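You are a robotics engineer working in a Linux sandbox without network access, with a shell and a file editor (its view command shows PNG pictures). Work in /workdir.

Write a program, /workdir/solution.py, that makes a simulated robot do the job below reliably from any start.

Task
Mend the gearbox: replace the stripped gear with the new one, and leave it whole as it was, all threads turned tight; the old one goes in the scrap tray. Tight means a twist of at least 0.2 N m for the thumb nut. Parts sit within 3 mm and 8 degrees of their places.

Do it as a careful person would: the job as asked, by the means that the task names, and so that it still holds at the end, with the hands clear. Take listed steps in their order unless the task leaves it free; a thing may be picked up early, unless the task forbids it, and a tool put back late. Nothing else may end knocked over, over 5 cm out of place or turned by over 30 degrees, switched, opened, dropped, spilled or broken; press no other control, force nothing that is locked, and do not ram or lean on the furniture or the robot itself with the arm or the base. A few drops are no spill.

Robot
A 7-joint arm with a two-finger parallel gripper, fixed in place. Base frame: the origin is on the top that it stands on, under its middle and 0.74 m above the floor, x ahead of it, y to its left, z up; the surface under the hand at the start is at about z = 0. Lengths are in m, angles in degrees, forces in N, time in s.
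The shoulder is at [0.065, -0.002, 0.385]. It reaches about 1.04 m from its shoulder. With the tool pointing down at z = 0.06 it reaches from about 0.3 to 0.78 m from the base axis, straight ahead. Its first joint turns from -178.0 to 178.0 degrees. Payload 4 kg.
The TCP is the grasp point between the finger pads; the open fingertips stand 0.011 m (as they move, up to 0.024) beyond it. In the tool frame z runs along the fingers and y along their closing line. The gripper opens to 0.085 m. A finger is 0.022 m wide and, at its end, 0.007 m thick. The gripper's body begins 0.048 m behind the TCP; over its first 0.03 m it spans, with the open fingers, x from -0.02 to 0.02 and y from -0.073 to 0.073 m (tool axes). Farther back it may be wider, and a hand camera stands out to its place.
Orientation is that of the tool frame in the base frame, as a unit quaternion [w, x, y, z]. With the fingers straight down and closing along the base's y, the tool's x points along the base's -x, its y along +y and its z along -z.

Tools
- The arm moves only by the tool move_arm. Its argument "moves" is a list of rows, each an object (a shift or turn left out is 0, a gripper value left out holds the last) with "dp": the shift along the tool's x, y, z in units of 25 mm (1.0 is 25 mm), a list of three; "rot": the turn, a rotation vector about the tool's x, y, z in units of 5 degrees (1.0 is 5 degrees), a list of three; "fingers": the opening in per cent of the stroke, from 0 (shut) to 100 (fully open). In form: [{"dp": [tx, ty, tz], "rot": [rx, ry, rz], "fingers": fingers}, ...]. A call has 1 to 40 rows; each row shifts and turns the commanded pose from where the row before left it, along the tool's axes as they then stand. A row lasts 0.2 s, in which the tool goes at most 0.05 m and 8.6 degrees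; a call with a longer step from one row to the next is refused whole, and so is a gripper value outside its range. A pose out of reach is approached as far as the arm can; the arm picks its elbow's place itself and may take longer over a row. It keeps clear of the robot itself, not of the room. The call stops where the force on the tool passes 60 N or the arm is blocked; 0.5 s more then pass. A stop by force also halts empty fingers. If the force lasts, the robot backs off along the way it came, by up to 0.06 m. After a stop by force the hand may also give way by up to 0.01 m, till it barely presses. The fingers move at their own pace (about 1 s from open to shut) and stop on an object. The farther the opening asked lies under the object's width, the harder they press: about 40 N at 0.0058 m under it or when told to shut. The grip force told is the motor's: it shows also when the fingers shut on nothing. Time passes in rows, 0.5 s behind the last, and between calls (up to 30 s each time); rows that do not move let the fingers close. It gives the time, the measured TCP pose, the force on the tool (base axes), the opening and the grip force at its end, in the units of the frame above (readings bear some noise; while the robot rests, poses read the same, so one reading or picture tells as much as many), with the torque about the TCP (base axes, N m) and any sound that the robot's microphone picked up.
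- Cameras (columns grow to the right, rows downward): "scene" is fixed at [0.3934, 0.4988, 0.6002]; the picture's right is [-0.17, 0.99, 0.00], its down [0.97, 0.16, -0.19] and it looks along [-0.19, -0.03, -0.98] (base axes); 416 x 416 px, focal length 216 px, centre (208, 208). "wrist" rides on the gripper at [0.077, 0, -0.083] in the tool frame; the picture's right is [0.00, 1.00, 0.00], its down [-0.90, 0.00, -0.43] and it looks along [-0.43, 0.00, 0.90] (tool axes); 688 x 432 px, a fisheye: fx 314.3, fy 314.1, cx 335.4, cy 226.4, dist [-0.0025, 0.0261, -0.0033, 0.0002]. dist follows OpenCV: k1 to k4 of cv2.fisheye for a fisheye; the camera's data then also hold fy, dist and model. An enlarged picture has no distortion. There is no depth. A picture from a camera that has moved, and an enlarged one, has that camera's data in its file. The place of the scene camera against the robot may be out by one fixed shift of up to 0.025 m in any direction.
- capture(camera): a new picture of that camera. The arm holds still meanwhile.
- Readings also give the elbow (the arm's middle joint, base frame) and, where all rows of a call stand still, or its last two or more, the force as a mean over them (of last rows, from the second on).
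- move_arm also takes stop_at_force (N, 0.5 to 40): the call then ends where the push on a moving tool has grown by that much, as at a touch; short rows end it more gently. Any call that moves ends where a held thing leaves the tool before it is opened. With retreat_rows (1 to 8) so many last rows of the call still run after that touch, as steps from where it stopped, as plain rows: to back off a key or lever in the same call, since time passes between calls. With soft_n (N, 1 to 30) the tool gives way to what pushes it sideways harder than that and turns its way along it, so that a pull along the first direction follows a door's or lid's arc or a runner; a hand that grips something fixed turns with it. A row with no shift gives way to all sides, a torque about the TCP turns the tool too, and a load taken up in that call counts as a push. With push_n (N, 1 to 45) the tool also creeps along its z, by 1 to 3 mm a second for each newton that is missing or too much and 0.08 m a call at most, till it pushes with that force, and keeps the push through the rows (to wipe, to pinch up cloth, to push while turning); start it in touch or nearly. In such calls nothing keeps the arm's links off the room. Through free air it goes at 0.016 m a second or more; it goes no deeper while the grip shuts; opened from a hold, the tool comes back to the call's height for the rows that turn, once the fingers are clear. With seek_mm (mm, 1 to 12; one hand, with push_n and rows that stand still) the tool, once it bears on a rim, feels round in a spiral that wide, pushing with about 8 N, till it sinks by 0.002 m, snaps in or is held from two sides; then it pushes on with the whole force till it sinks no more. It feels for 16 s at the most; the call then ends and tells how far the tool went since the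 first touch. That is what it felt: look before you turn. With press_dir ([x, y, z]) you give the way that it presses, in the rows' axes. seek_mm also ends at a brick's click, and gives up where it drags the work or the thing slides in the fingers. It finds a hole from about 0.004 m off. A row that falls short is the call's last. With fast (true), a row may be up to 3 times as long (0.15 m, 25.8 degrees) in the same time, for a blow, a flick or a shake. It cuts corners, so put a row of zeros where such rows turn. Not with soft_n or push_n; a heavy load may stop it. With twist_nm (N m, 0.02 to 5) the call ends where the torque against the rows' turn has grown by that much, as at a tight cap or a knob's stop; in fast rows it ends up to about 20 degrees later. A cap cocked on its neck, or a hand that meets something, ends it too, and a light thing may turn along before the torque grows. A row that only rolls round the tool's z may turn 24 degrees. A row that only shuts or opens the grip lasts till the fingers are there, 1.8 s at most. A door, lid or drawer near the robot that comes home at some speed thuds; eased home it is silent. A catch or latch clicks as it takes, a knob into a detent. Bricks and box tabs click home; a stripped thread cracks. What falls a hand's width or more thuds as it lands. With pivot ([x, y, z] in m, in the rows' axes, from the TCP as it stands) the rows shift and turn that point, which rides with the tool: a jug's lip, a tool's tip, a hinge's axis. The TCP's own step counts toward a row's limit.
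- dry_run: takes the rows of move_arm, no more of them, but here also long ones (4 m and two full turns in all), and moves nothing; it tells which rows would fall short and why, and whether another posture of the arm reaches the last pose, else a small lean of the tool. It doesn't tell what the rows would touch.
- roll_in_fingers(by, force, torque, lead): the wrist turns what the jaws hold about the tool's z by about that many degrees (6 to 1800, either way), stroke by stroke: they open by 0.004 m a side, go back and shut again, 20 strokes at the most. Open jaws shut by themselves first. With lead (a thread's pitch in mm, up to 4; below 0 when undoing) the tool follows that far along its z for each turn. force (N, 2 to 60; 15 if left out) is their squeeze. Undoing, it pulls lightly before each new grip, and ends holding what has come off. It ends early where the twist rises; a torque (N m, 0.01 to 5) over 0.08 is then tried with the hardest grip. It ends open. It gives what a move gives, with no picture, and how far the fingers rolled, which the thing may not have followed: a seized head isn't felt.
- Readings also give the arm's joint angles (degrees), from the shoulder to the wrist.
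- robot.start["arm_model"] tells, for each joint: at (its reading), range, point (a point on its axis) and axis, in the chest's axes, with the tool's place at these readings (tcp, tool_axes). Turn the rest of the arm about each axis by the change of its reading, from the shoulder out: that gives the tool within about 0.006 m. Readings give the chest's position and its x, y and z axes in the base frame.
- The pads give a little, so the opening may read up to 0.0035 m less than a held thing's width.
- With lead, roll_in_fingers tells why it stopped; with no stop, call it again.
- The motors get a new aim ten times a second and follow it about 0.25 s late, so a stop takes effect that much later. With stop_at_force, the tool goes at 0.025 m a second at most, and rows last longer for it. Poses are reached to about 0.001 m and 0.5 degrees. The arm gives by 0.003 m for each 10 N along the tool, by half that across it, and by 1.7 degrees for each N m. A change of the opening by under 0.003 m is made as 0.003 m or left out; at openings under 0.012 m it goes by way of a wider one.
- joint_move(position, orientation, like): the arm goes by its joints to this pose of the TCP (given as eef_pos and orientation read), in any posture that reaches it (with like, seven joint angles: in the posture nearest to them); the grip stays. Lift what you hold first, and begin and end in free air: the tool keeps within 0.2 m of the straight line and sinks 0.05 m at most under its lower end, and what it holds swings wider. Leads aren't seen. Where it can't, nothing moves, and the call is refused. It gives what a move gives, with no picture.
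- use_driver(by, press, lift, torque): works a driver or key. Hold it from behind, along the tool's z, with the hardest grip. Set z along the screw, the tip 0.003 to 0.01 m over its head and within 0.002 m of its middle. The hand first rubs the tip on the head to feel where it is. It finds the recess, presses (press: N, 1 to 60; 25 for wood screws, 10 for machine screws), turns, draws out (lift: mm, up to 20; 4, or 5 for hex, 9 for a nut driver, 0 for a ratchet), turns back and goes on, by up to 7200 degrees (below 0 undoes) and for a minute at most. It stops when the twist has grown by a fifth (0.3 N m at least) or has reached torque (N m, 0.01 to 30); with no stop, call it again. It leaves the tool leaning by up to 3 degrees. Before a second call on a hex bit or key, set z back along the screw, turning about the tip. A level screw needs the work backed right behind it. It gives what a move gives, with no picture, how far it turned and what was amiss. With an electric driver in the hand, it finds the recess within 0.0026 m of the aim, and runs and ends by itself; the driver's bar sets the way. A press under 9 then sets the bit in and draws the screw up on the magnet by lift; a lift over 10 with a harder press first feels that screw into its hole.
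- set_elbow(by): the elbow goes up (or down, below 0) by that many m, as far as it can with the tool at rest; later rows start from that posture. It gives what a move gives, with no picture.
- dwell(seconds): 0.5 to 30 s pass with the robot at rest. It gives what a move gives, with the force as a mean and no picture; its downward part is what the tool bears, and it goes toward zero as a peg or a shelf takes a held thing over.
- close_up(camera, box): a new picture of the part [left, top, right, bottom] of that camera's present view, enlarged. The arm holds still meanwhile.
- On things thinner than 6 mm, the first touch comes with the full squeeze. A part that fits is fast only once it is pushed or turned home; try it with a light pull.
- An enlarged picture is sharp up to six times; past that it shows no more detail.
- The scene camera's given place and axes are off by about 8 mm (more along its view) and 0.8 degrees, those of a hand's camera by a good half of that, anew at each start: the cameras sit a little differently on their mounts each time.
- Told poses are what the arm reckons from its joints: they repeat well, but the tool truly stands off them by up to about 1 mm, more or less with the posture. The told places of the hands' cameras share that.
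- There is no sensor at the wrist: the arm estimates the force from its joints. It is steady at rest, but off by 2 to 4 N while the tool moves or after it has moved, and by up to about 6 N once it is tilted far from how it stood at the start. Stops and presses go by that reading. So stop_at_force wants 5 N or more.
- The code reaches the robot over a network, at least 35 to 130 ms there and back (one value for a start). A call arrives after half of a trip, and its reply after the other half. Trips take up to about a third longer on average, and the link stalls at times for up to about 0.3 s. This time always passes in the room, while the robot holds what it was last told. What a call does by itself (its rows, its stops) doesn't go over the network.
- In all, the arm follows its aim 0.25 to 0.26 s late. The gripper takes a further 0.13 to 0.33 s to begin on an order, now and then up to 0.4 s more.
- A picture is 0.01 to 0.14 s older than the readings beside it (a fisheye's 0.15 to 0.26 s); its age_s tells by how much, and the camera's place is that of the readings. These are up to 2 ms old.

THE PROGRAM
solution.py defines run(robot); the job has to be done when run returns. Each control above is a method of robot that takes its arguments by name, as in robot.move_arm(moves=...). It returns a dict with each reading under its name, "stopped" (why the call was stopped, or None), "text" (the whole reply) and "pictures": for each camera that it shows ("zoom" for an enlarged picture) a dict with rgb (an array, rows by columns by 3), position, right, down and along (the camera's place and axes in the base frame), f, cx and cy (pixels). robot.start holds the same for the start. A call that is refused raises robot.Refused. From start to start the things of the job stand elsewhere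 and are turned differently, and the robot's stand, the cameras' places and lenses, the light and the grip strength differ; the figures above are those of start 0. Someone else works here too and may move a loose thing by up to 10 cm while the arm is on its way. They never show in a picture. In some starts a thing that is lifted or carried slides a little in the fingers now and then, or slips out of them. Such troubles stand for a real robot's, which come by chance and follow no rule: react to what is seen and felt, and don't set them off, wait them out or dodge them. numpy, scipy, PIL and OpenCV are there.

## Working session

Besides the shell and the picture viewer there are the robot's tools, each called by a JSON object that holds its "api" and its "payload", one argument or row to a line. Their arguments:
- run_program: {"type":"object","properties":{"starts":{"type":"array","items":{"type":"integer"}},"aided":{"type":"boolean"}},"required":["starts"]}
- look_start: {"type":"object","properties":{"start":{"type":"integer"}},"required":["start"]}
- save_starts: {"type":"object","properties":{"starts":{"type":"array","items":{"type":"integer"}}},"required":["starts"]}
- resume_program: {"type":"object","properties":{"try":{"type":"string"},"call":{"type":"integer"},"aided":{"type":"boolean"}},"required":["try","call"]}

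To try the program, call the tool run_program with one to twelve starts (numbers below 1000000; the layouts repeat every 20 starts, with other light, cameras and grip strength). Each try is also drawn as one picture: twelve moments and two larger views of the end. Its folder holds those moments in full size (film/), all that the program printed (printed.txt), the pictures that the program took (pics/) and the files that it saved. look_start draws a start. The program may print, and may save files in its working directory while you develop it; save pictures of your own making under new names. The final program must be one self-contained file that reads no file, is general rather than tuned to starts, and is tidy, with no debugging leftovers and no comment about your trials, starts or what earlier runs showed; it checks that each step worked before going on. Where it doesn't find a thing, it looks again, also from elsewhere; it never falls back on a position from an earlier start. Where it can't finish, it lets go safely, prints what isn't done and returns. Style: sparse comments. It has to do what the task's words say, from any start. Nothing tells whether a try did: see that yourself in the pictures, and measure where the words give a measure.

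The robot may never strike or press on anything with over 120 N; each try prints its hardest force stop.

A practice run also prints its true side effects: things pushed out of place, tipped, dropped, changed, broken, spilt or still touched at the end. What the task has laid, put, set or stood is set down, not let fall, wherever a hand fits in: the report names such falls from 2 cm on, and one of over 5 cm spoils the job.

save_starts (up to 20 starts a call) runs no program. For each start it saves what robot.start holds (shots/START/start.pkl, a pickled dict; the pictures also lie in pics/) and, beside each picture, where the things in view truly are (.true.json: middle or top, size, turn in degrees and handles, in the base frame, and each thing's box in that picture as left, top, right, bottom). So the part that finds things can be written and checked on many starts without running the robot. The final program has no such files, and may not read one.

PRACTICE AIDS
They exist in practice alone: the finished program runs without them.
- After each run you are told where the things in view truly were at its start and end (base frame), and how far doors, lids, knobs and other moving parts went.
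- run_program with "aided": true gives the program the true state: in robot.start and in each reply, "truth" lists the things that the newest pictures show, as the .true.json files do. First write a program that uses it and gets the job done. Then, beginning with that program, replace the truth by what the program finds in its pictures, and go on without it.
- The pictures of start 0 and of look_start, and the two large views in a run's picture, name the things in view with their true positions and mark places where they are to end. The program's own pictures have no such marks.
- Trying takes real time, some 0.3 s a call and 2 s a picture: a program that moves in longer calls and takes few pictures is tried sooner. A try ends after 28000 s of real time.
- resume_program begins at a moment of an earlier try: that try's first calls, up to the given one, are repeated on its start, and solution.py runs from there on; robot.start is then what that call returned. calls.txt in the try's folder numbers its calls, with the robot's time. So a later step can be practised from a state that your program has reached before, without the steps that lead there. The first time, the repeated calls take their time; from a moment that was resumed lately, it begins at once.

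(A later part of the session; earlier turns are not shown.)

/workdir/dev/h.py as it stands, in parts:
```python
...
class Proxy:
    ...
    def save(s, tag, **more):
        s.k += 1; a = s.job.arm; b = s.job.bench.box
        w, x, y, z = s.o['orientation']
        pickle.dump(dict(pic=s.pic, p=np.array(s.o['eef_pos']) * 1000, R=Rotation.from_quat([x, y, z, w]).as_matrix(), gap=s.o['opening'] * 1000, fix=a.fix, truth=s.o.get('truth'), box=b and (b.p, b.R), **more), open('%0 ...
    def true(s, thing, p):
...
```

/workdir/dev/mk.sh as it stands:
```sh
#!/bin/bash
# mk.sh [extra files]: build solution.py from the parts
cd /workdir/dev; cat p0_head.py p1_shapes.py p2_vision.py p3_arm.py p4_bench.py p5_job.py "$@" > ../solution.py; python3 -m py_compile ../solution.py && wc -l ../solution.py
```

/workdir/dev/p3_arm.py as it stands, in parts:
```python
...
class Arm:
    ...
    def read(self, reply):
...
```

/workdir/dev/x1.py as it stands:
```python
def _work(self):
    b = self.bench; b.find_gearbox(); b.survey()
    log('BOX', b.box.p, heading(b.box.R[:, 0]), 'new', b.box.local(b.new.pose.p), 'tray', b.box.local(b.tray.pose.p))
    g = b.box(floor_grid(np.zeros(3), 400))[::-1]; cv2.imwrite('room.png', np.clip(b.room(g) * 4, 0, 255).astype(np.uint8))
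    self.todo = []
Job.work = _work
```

```bash
cd /workdir; cat dev/p5_job.py
```

```text
# ---------------------------------------------------------------- job

TRAVEL = 118.0  # a carried part's lowest point clears the gearbox at this height
HOVER = 45.0
STROKE = 290.0
BACK_LEAN = 38.0  # leaning back any farther brings the camera down to the bench


def tipped(yaw, tilt):
    return turn(UP, yaw) @ turn(SIDE, -tilt)


def about(yaw, steps):
    return [yaw + sign * step for step in steps for sign in ((1, -1) if step else (1,))]


class Job:
    def __init__(self, robot):
        self.robot = robot
        self.arm = Arm(robot)
        self.bench = Bench(self.arm)
        self.untouched = list(self.bench.fitted)
        self.part = self.held = self.last_seen = None
        self.todo = ["finding the parts"]

    def grasp(self, part, pose, yaw, lean):
        """The tool pose and the width for gripping the part when it lies in this pose."""
        height, width = part.grip - 15, part.width
        if tilt_of(pose.R) > 135 and part.round:
            wheel = max(part.solids, key=lambda s: s.r)
            height, width = (wheel.z0 + wheel.z1) / 2, 2 * wheel.r
        R = hand(yaw, lean)
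        tool = Pose(pose([0, 0, height]) - 15 * R[:, 2], R)
        tips = hand_points(width + 3)
        tips = tips[tips[:, 2] > -20]
        for _ in range(15):
            if tool(tips)[:, 2].min() > 2 and not within(part.solids, pose.local(tool(tips)), 0.5).any():
                break
            tool = tool.shifted(UP)
        return tool, width

    def righting_grasps(self, part, pose):
        """Grips from the front of the bench that lie as nearly along a fallen part's axis as can be."""
        front, tilt = heading(self.bench.box.R[:, 1]), tilt_of(pose.R)
        yaws = about(front, (0, 20, 40, 60)) if tilt > 165 else [heading(-pose.R[:, 2])]
        grasps = [self.grasp(part, pose, yaw, min(lean, tilt))
                  for lean in (65, 52) for yaw in yaws if abs(wrap(yaw - front)) < 70]
        return [grasp for grasp in grasps if self.arm.at_ease(grasp[0])]

    def plan(self, part):
        """The best free way to grip the part: tool pose, width and opening."""
        arm, pose = self.arm, part.pose
        tilt, azimuth, r = tilt_of(pose.R), arm.azimuth(pose.p), arm.distance(pose.p)
        lean = 0 if 250 < r < 700 else np.degrees(np.arcsin(np.clip((r - np.clip(r, 290, 675)) / 320, -0.5, 0.7)))
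        if not part.round:
            if tilt > 35:
                raise Trouble(f"the {part.name} lies on its side")
            yaws = about(heading(pose.R[:, 0]), (0, 180))
        elif 10 < tilt < 165:
            yaws = about(heading(pose.R[:, 2]), (0, 180))
        else:
            yaws = about(azimuth, (0, 15, 30)) if lean else about(self.bench.yaw, range(0, 135, 15))
        if not part.round or 10 < tilt < 165:
            yaws = [min(yaws, key=lambda yaw: abs(wrap(yaw - azimuth)))]
        grasps = self.righting_grasps(part, pose) if tilt > 35 else []
        grasps += [self.grasp(part, pose, yaw, lean) for yaw in yaws]
        for margin, spare in ((5, 24), (2, 14), (0, 8)):
            for tool, width in grasps:
                if self.bench.clear(tool, width + spare, part, margin):
                    return tool, width, width + spare
        raise Trouble(f"there is no room to grip the {part.name}")

    def close_on(self, part, width):
        arm = self.arm
        arm.grip(0)
        if not width - 4 < arm.gap < width + 3:
            arm.grip(width + 12)
            raise Trouble(f"the fingers missed the {part.name}")
        axis = arm.pose.R.T @ (UP if tilt_of(part.pose.R) < 10 else part.pose.R[:, 2]) * [1, 0, 1]
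        axis /= norm(axis)
        middle = arm.pose.local(part.pose(part.middle)) * [1, 0, 1]
        self.held = Pose(middle - axis * part.middle[2], np.array([np.cross(axis, SIDE), -SIDE, axis]).T)
        self.part, part.pose, arm.holding = part, None, arm.gap

    def skew(self):
        """The tilt that the held part has when the tool points straight down."""
        return np.degrees(np.arctan2(-self.held.R[0, 2], -self.held.R[2, 2]))

    def height(self, R):
        """The height of the TCP at which the hand and its load clear the gearbox."""
        if not self.arm.holding:
            return TRAVEL + 26
        return TRAVEL + max(26, self.part.depth(R @ self.held.R) - R[2] @ self.held.p)

    def lift(self):
        arm = self.arm
        if arm.rise(self.height(arm.pose.R), step=8, touch=22):
            raise Stuck(f"the {self.part.name} doesn't come free")

    def let_go(self):
        arm, part = self.arm, self.part
        part.pose = arm.pose @ self.held
        arm.grip(arm.gap + 16)
        arm.rise(arm.pose.p[2] + HOVER, step=15, rest=2)

    def on_stud(self, part):
        x, y, z = self.bench.box.local(part.pose.p)
        return part in self.bench.nuts and np.hypot(abs(x) - STUD_X, y) < 5 and z > 80 and tilt_of(part.pose.R) < 12

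    def pick(self, part):
        """Finds the part and lifts it in whatever grip it allows."""
        arm, bench = self.arm, self.bench
        known = part in self.untouched
        self.untouched = [p for p in self.untouched if p is not part]
        for _ in range(5):
            if part.pose is None:
                bench.search(part, self.last_seen)
            self.last_seen = part.pose.p
            if self.on_stud(part):
                self.unscrew(part)
                return self.lift()
            tool, width, gap = self.plan(part)
            arm.travel(tool.shifted(UP * HOVER), self.height(tool.R), gap=gap)
            arm.raise_elbow()
            if not known:
                if not bench.confirm(part):
                    continue
                tool, width, gap = self.plan(part)
                if norm((tool.p - arm.pose.p) * FLAT) > 14 or norm(rotvec(tool.R.T @ arm.pose.R)) > 12:
                    continue
                arm.go(tool.shifted(UP * (HOVER - 10)), gap=gap)
            if arm.go(tool, step=8, touch=12):
                arm.rise(arm.pose.p[2] + HOVER, step=10)
                raise Trouble(f"the fingers met something at the {part.name}")
            self.close_on(part, width)
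            return self.lift()
        raise Trouble(f"the {part.name} can't be made out from close by")

    def fetch(self, part):
        """Lifts the part in a straight grip; sets it down and grips it anew as often as that takes."""
        for _ in range(6):
            if self.arm.holding:
                self.lift()
            else:
                self.pick(part)
            if abs(self.skew()) < 6 and norm(self.held.p - [0, 0, part.grip]) < 11:
                return
            self.park(part)
        raise Trouble(f"the {part.name} can't be set upright")

    def inspect(self):
        """Sees how the part now sits between the fingers."""
        arm, part = self.arm, self.part
        pads = Pose(np.array([0, 0, 15.0]), np.eye(3))
        guesses = [arm.pose @ Pose(pads.p + [0, 0, slid], turn(SIDE, pitch)) @ pads.inverse() @ self.held
                   for slid in (0, 6, 12, -6) for pitch in (0, 7, -7, 15, -15)]
        close = arm.zoom(guesses[0](part.middle), part.radius + 10)
        pose, share = recognise(close, part, guesses, 9, 0.6, [4, 4, 4, 0.7, 5, 0.7])
        if share > MATCH:
            self.held = arm.pose.inverse() @ Pose(pose.p, trued(pose.R, guesses[0].R[:, 2], 2.5))

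    def descend(self, goal, force):
        """Lets the part down toward the goal till it bears; returns how far over the goal that is."""
        tool = goal @ self.held.inverse()
        self.arm.go(tool.shifted(-6 * UP), step=4, touch=force)
        return (self.arm.pose @ self.held).p[2] - goal.p[2]

    def hover(self, goal, clearance):
        arm, tool = self.arm, goal @ self.held.inverse()
        arm.travel(tool.shifted(UP * (clearance + 14)), max(self.height(tool.R), self.height(arm.pose.R)), step=25)
        arm.raise_elbow()
        self.inspect()
        arm.go((goal @ self.held.inverse()).shifted(UP * clearance), step=10)

    def resting_place(self, part):
        """A free place for the held part, as upright as this grip allows."""
        arm, bench, skew = self.arm, self.bench, self.skew()
        tilt = max(abs(skew) - BACK_LEAN, 0)
        if tilt > part.steady:
            tilt = min(rest for rest in part.rests if rest >= tilt)
        front = heading(bench.box.R[:, 1])
        yaws = about(front, (0, 20, 40, 55)) if tilt > part.steady else about(bench.yaw, (0, 45, 90))
        yaws = yaws if part.round else [bench.yaw]
        for spot in bench.places(part, arm.pose.p):
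            for yaw in yaws:
                yaw += 180 * (skew < 0 and part.steady < tilt < 180)
                goal = part.resting(spot, tipped(yaw, np.copysign(tilt, skew)))
                tool = goal @ self.held.inverse()
                if tilt_of(-tool.R) > 10 and not arm.at_ease(tool):
                    continue
                if bench.clear(tool.shifted(6 * UP), arm.gap + 16, part, 8) and (tilt <= part.steady or any(
                        bench.clear(grip, width + 24, part, 10) for grip, width in self.righting_grasps(part, goal))):
                    return goal
        raise Trouble(f"there is no place to put the {part.name}")

    def park(self, part):
        goal = self.resting_place(part)
        self.hover(goal, 45)
        if not -4.5 < self.descend(goal, 6) < 6:
            self.bench.taken.append(goal.p * FLAT)
            raise Trouble(f"the place for the {part.name} isn't free")
        self.let_go()
        if tilt_of(goal.R) <= part.steady:
            part.pose = standing(part.pose.p * FLAT, heading(part.pose.R[:, 0]))

    def scrap(self, gear):
        arm, bench, tray = self.arm, self.bench, self.bench.tray
        if tray.pose is not None:
            self.last_seen = tray.pose.p
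            self.hover(standing(tray.pose.p, bench.yaw), TRAVEL - 14)
            load = self.held(gear.skin)
            bench.confirm(tray, 35, Block(load.min(0), load.max(0)))
        if tray.pose is None:
            self.park(gear)
            bench.search(tray, self.last_seen)
            raise Trouble("the scrap tray had been moved")
        goal = standing(tray.pose.p * FLAT + 4 * UP, bench.yaw)
        arm.travel((goal @ self.held.inverse()).shifted(40 * UP), self.height(arm.pose.R), step=25)
        if self.descend(goal, 6) > 8:
            raise Trouble("the gear met something in the scrap tray")
        self.let_go()

    def scrapped(self):
        bench = self.bench
        for thing in (bench.tray, bench.old):
            bench.search(thing, thing.pose.p)
        return (np.abs(bench.tray.pose.local(bench.old.pose(bench.old.middle))) < [50, 40, 45]).all()

    def mount(self, part):
        arm, bench = self.arm, self.bench
        seat, nut = bench.seat(part), part in bench.nuts
        top = STUD_TOP if nut or part is bench.bridge else SHAFT_TOP
        goal = standing(seat.p * FLAT + UP * THREAD_TOP, arm.azimuth(seat.p)) if nut else standing(seat.p, bench.yaw)
        self.hover(goal, top - goal.p[2] + 5)
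        if abs(self.skew()) > 12:
            raise Trouble(f"the {part.name} has turned in the fingers")
        for tries_left in (2, 1, 0):
            if self.descend(goal, 8 if tries_left == 2 else 12) < 2.5:
                break
            if not tries_left:
                raise Trouble(f"the {part.name} doesn't go home")
            arm.send([{}] * 3, push_n=8, seek_mm=4)
            goal = Pose((arm.pose @ self.held).p * FLAT + goal.p * UP, goal.R)
        if nut:
            self.screw_on(part)
        else:
            self.let_go()
        part.pose = seat
        if not bench.confirm(part, 8) or norm(part.pose.p - seat.p) > 3 or tilt_of(part.pose.R) > 6:
            raise Trouble(f"the {part.name} doesn't sit in its place")
        part.pose = seat

    def wind_up(self, nut, foot, roll):
        """Brings the open fingers round the nut, with the wrist rolled for the next stroke."""
        arm = self.arm
        tool = Pose(foot + UP * nut.grip, hand(arm.azimuth(foot) + roll))
        arm.send([fingers(nut.width + 8)] + roll_rows(roll - arm.roll()))
        if norm(arm.pose.p - tool.p) > 1 and arm.go(tool, step=8, touch=15):
            raise Trouble("the fingers met something at the thumb nut")

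    def unscrew(self, nut):
        arm, local = self.arm, self.bench.box.local(nut.pose.p)
        foot = self.bench.box([np.copysign(STUD_X, local[0]), 0, local[2]])
        arm.travel(Pose(foot + UP * (nut.grip + 32), hand(arm.azimuth(foot))), TRAVEL + 26, gap=nut.width + 12)
        arm.raise_elbow()
        for _ in range(14):
            self.wind_up(nut, foot, -STROKE / 2)
            arm.send([fingers(0)] + roll_rows(STROKE))
            if abs(arm.gap - nut.width) > 4:
                arm.grip(nut.width + 12)
                raise Trouble("the fingers missed the thumb nut")
            z = arm.pose.p[2]
            arm.send([{"dp": [0, 0, -2 / 25]}] * 2 + [{}] * 2)
            if arm.pose.p[2] - z > 2.7 and abs(arm.force[2]) < 5.5:
                nut.pose = standing(arm.pose.p - UP * nut.grip)
                return self.close_on(nut, nut.width)
            arm.go(arm.pose.shifted(UP * (z - arm.pose.p[2])))
            foot[2] = min(foot[2] + PITCH * STROKE / 360, THREAD_TOP + 1)
        arm.grip(nut.width + 12)
        raise Trouble("the thumb nut doesn't come off")

    def screw_on(self, nut):
        arm, seat = self.arm, self.bench.seat(nut)
        foot = seat.p * FLAT + UP * THREAD_TOP
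        nut.pose = standing(foot)
        arm.grip(nut.width + 8)
        arm.go(Pose(foot + UP * nut.grip, hand(arm.azimuth(foot))))
        for _ in range(18):
            self.wind_up(nut, foot, STROKE / 2)
            arm.send([fingers(0), {"dp": [0, 0, 1.2 / 25]}] + roll_rows(-STROKE), twist_nm=0.25)
            foot[2] = max(foot[2] - PITCH * (STROKE / 2 - arm.roll()) / 360, seat.p[2])
            if arm.stopped and foot[2] < seat.p[2] + 2:
                arm.read(self.robot.roll_in_fingers(by=60, force=40, torque=0.3, lead=PITCH))
                if "twist" in arm.stopped:
                    arm.grip(nut.width + 12)
                    return arm.rise(arm.pose.p[2] + HOVER, step=15, rest=2)
        arm.grip(nut.width + 12)
        raise Trouble("the thumb nut doesn't get tight")

    def persist(self, step, part):
        """Fetches the part and does the step with it; after a mishap, looks again and starts over."""
        arm = self.arm
        for _ in range(7):
            try:
                self.fetch(part)
                return step(part)
            except (Trouble, self.robot.Refused) as trouble:
                print(f"{part.name}: {trouble}")
                if isinstance(trouble, Dropped):
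                    arm.grip(part.width + 12)
                    self.last_seen = arm.pose.p
                elif isinstance(trouble, Stuck):
                    self.let_go()
                if not arm.holding:
                    part.pose = None
        raise Trouble(f"the {part.name} can't be managed")

    def work(self):
        bench = self.bench
        bench.find_gearbox()
        bench.survey()
        steps = [(f"taking off the {part.name}", self.park, part) for part in bench.fitted[:-1]]
        steps += [("scrapping the stripped gear", self.scrap, bench.old)]
        steps += [(f"fitting the {part.name}", self.mount, part)
                  for part in [bench.new, bench.black, bench.blue, bench.disc, bench.bridge] + bench.nuts]
        self.todo = [text for text, _, _ in steps] + ["checking the scrap tray"]
        for _, step, part in steps:
            self.persist(step, part)
            self.todo.pop(0)
        for _ in range(3):
            if self.scrapped():
                return self.todo.clear()
            self.persist(self.scrap, bench.old)

    def withdraw(self):
        for step in (self.lift, lambda: self.park(self.part)) * 3:
            with suppress(Trouble, self.robot.Refused):
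                if self.arm.holding:
                    step()
        with suppress(Trouble, self.robot.Refused):
            if self.arm.holding:
                self.arm.go(self.arm.pose.shifted(-UP * self.arm.pose.p[2]), step=4, touch=6)
                self.let_go()
            self.arm.rise(250)


def run(robot):
    job = Job(robot)
    try:
        job.work()
    except (Trouble, robot.Refused) as trouble:
        print(f"Stopped: {trouble}.")
    job.withdraw()
    print("Not done: " + "; ".join(job.todo) + "." if job.todo else "The gearbox is mended.")
```

```bash
cd /workdir; python3 - <<'E'
s=open('dev/h.py').read()
s=s.replace("""        w, x, y, z = s.o['orientation']
        pickle.dump(dict(pic=s.pic, p=np.array(s.o['eef_pos']) * 1000, R=Rotation.from_quat([x, y, z, w]).as_matrix(), gap=s.o['opening'] * 1000, fix=a.fix,""","""        pickle.dump(dict(pic=s.pic, p=a.pose.p, R=a.pose.R, gap=a.gap, fix=a.fix,""")
open('dev/h.py','w').write(s)
E
dev/mk.sh h.py x1.py; df -h /workdir | tail -1; du -sh runs
```

```text
1217 ../solution.py
/dev/vda        252G  2.3G   79G   3% /
827M	runs
```

{"api": "run_program", "payload": {
  "starts": [0,3,7,13,15,18],
  "aided": true
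}}

```text
start 0: the program ran to its end; ended at 50 s after 27 calls; force stops 0; side effects: none; picture: runs/011_start0/film.png
truly, at the start (base frame, m): new gear middle [0.114, 0.255, 0.025], turned 3.0 degrees; black gear middle [0.301, 0.335, 0.064], turned -135.0 degrees; blue gear middle [0.273, 0.307, 0.061], turned -132.0 degrees; encoder disc middle [0.273, 0.307, 0.077], turned -135.0 degrees; bearing bridge middle [0.301, 0.335, 0.093], turned -135.0 degrees; thumb nut middle [0.362, 0.396, 0.097], turned -135.0 degrees; thumb nut middle [0.24, 0.274, 0.097], turned -135.0 degrees; stripped gear middle [0.33, 0.363, 0.059], turned -135.0 degrees; scrap top [0.528, 0.491, 0.004], turned -135.0 degrees; scrap tray middle [0.528, 0.491, 0.014], turned -135.0 degrees
truly, at the end (base frame, m): new gear middle [0.114, 0.255, 0.025], turned 3.0 degrees; black gear middle [0.301, 0.335, 0.064], turned -135.0 degrees; blue gear middle [0.273, 0.307, 0.061], turned -132.0 degrees; encoder disc middle [0.273, 0.307, 0.077], turned -135.0 degrees; bearing bridge middle [0.301, 0.335, 0.093], turned -135.0 degrees; thumb nut middle [0.362, 0.396, 0.097], turned -135.0 degrees; thumb nut middle [0.24, 0.274, 0.097], turned -135.0 degrees; stripped gear middle [0.33, 0.363, 0.059], turned -135.0 degrees; scrap top [0.528, 0.491, 0.004], turned -135.0 degrees; leaflet middle [0.552, 0.123, 0.133], turned -137.0 degrees
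The gearbox is mended.

start 3: the program ran to its end; ended at 65 s after 35 calls; force stops 0; side effects: none; picture: runs/011_start3/film.png
truly, at the start (base frame, m): new gear middle [0.292, -0.745, 0.025], turned -80.0 degrees; black gear middle [0.126, -0.5, 0.064], turned -90.0 degrees; blue gear middle [0.126, -0.54, 0.061], turned -87.0 degrees; encoder disc middle [0.126, -0.54, 0.077], turned -90.0 degrees; bearing bridge middle [0.126, -0.5, 0.093], turned -90.0 degrees; thumb nut middle [0.126, -0.414, 0.097], turned -90.0 degrees; thumb nut middle [0.126, -0.586, 0.097], turned -90.0 degrees; stripped gear middle [0.126, -0.46, 0.059], turned -90.0 degrees; scrap top [0.176, -0.23, 0.004], turned -90.0 degrees; leaflet middle [0.403, -0.416, 0.133], turned -82.0 degrees; scrap tray middle [0.176, -0.23, 0.014], turned -90.0 degrees
truly, at the end (base frame, m): new gear middle [0.292, -0.745, 0.025], turned -80.0 degrees; black gear middle [0.126, -0.5, 0.064], turned -90.0 degrees; blue gear middle [0.126, -0.54, 0.061], turned -87.0 degrees; encoder disc middle [0.126, -0.54, 0.077], turned -90.0 degrees; bearing bridge middle [0.126, -0.5, 0.093], turned -90.0 degrees; thumb nut middle [0.126, -0.414, 0.097], turned -90.0 degrees; thumb nut middle [0.126, -0.586, 0.097], turned -90.0 degrees; stripped gear middle [0.126, -0.46, 0.059], turned -90.0 degrees; scrap top [0.176, -0.23, 0.004], turned -90.0 degrees; leaflet middle [0.403, -0.416, 0.133], turned -82.0 degrees; scrap tray middle [0.176, -0.23, 0.014], turned -90.0 degrees
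The gearbox is mended.

start 7: the program ran to its end; ended at 45 s after 22 calls; force stops 0; side effects: none; picture: runs/011_start7/film.png
truly, at the start (base frame, m): new gear middle [0.048, -0.632, 0.025], turned 72.0 degrees; black gear middle [0.126, -0.5, 0.064], turned -90.0 degrees; blue gear middle [0.126, -0.54, 0.061], turned -87.0 degrees; encoder disc middle [0.126, -0.54, 0.077], turned -90.0 degrees; bearing bridge middle [0.126, -0.5, 0.093], turned -90.0 degrees; thumb nut middle [0.126, -0.414, 0.097], turned -90.0 degrees; thumb nut middle [0.126, -0.586, 0.097], turned -90.0 degrees; stripped gear middle [0.126, -0.46, 0.059], turned -90.0 degrees; scrap top [0.223, -0.494, 0.004], turned -94.0 degrees
truly, at the end (base frame, m): new gear middle [0.048, -0.632, 0.025], turned 72.0 degrees; black gear middle [0.126, -0.5, 0.064], turned -90.0 degrees; blue gear middle [0.126, -0.54, 0.061], turned -87.0 degrees; encoder disc middle [0.126, -0.54, 0.077], turned -90.0 degrees; bearing bridge middle [0.126, -0.5, 0.093], turned -90.0 degrees; thumb nut middle [0.126, -0.414, 0.097], turned -90.0 degrees; thumb nut middle [0.126, -0.586, 0.097], turned -90.0 degrees; stripped gear middle [0.126, -0.46, 0.059], turned -90.0 degrees; scrap top [0.223, -0.494, 0.004], turned -94.0 degrees; scrap tray middle [0.223, -0.494, 0.014], turned -94.0 degrees; leaflet middle [0.437, -0.472, 0.133], turned -85.0 degrees
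The gearbox is mended.

start 13: the program ran to its end; ended at 51 s after 26 calls; force stops 0; side effects: none; picture: runs/011_start13/film.png
truly, at the start (base frame, m): new gear middle [0.31, 0.394, 0.025], turned -154.0 degrees; black gear middle [0.372, 0.264, 0.064], turned -135.0 degrees; blue gear middle [0.344, 0.236, 0.061], turned -132.0 degrees; encoder disc middle [0.344, 0.236, 0.077], turned -135.0 degrees; bearing bridge middle [0.372, 0.264, 0.093], turned -135.0 degrees; thumb nut middle [0.433, 0.325, 0.097], turned -135.0 degrees; thumb nut middle [0.311, 0.204, 0.097], turned -135.0 degrees; stripped gear middle [0.4, 0.293, 0.059], turned -135.0 degrees; scrap top [0.598, 0.42, 0.004], turned -135.0 degrees; leaflet middle [0.561, 0.078, 0.133], turned -128.0 degrees; notebook middle [0.298, -0.269, 0.007], turned -49.0 degrees
truly, at the end (base frame, m): new gear middle [0.31, 0.394, 0.025], turned -154.0 degrees; black gear middle [0.372, 0.264, 0.064], turned -135.0 degrees; blue gear middle [0.344, 0.236, 0.061], turned -132.0 degrees; encoder disc middle [0.344, 0.236, 0.077], turned -135.0 degrees; bearing bridge middle [0.372, 0.264, 0.093], turned -135.0 degrees; thumb nut middle [0.433, 0.325, 0.097], turned -135.0 degrees; thumb nut middle [0.311, 0.204, 0.097], turned -135.0 degrees; stripped gear middle [0.4, 0.293, 0.059], turned -135.0 degrees; scrap top [0.598, 0.42, 0.004], turned -135.0 degrees; leaflet middle [0.561, 0.078, 0.133], turned -128.0 degrees; scrap tray middle [0.598, 0.42, 0.014], turned -135.0 degrees
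The gearbox is mended.

start 15: the program ran to its end; ended at 59 s after 31 calls; force stops 0; side effects: none; picture: runs/011_start15/film.png
truly, at the start (base frame, m): new gear middle [0.228, 0.179, 0.025], turned 130.0 degrees; black gear middle [0.301, 0.335, 0.064], turned -135.0 degrees; blue gear middle [0.273, 0.307, 0.061], turned -132.0 degrees; encoder disc middle [0.273, 0.307, 0.077], turned -135.0 degrees; bearing bridge middle [0.301, 0.335, 0.093], turned -135.0 degrees; thumb nut middle [0.362, 0.396, 0.097], turned -135.0 degrees; thumb nut middle [0.24, 0.274, 0.097], turned -135.0 degrees; stripped gear middle [0.33, 0.363, 0.059], turned -135.0 degrees; scrap top [0.528, 0.491, 0.004], turned -135.0 degrees; leaflet middle [0.506, 0.224, 0.133], turned -134.0 degrees
truly, at the end (base frame, m): new gear middle [0.228, 0.179, 0.025], turned 130.0 degrees; black gear middle [0.301, 0.335, 0.064], turned -135.0 degrees; blue gear middle [0.273, 0.307, 0.061], turned -132.0 degrees; encoder disc middle [0.273, 0.307, 0.077], turned -135.0 degrees; bearing bridge middle [0.301, 0.335, 0.093], turned -135.0 degrees; thumb nut middle [0.362, 0.396, 0.097], turned -135.0 degrees; thumb nut middle [0.24, 0.274, 0.097], turned -135.0 degrees; stripped gear middle [0.33, 0.363, 0.059], turned -135.0 degrees; scrap top [0.528, 0.491, 0.004], turned -135.0 degrees; leaflet middle [0.506, 0.224, 0.133], turned -134.0 degrees
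The gearbox is mended.

start 18: the program ran to its end; ended at 56 s after 30 calls; force stops 0; side effects: none; picture: runs/011_start18/film.png
truly, at the start (base frame, m): new gear middle [0.345, -0.183, 0.025], turned 28.0 degrees; black gear middle [0.45, -0.076, 0.064], turned -180.0 degrees; blue gear middle [0.41, -0.076, 0.061], turned -177.0 degrees; encoder disc middle [0.41, -0.076, 0.077], turned 180.0 degrees; bearing bridge middle [0.45, -0.076, 0.093], turned 180.0 degrees; thumb nut middle [0.536, -0.076, 0.097], turned 180.0 degrees; thumb nut middle [0.364, -0.076, 0.097], turned 180.0 degrees; stripped gear middle [0.49, -0.076, 0.059], turned 180.0 degrees; scrap top [0.72, -0.126, 0.004], turned 180.0 degrees; leaflet middle [0.363, -0.394, 0.133], turned -178.0 degrees; notebook middle [0.02, -0.401, 0.007], turned -94.0 degrees
truly, at the end (base frame, m): new gear middle [0.345, -0.183, 0.025], turned 28.0 degrees; black gear middle [0.45, -0.076, 0.064], turned -180.0 degrees; blue gear middle [0.41, -0.076, 0.061], turned -177.0 degrees; encoder disc middle [0.41, -0.076, 0.077], turned 180.0 degrees; bearing bridge middle [0.45, -0.076, 0.093], turned 180.0 degrees; thumb nut middle [0.536, -0.076, 0.097], turned 180.0 degrees; thumb nut middle [0.364, -0.076, 0.097], turned 180.0 degrees; stripped gear middle [0.49, -0.076, 0.059], turned 180.0 degrees; scrap top [0.72, -0.126, 0.004], turned 180.0 degrees; leaflet middle [0.363, -0.394, 0.133], turned -178.0 degrees; scrap tray middle [0.72, -0.126, 0.014], turned 180.0 degrees
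The gearbox is mended.
```

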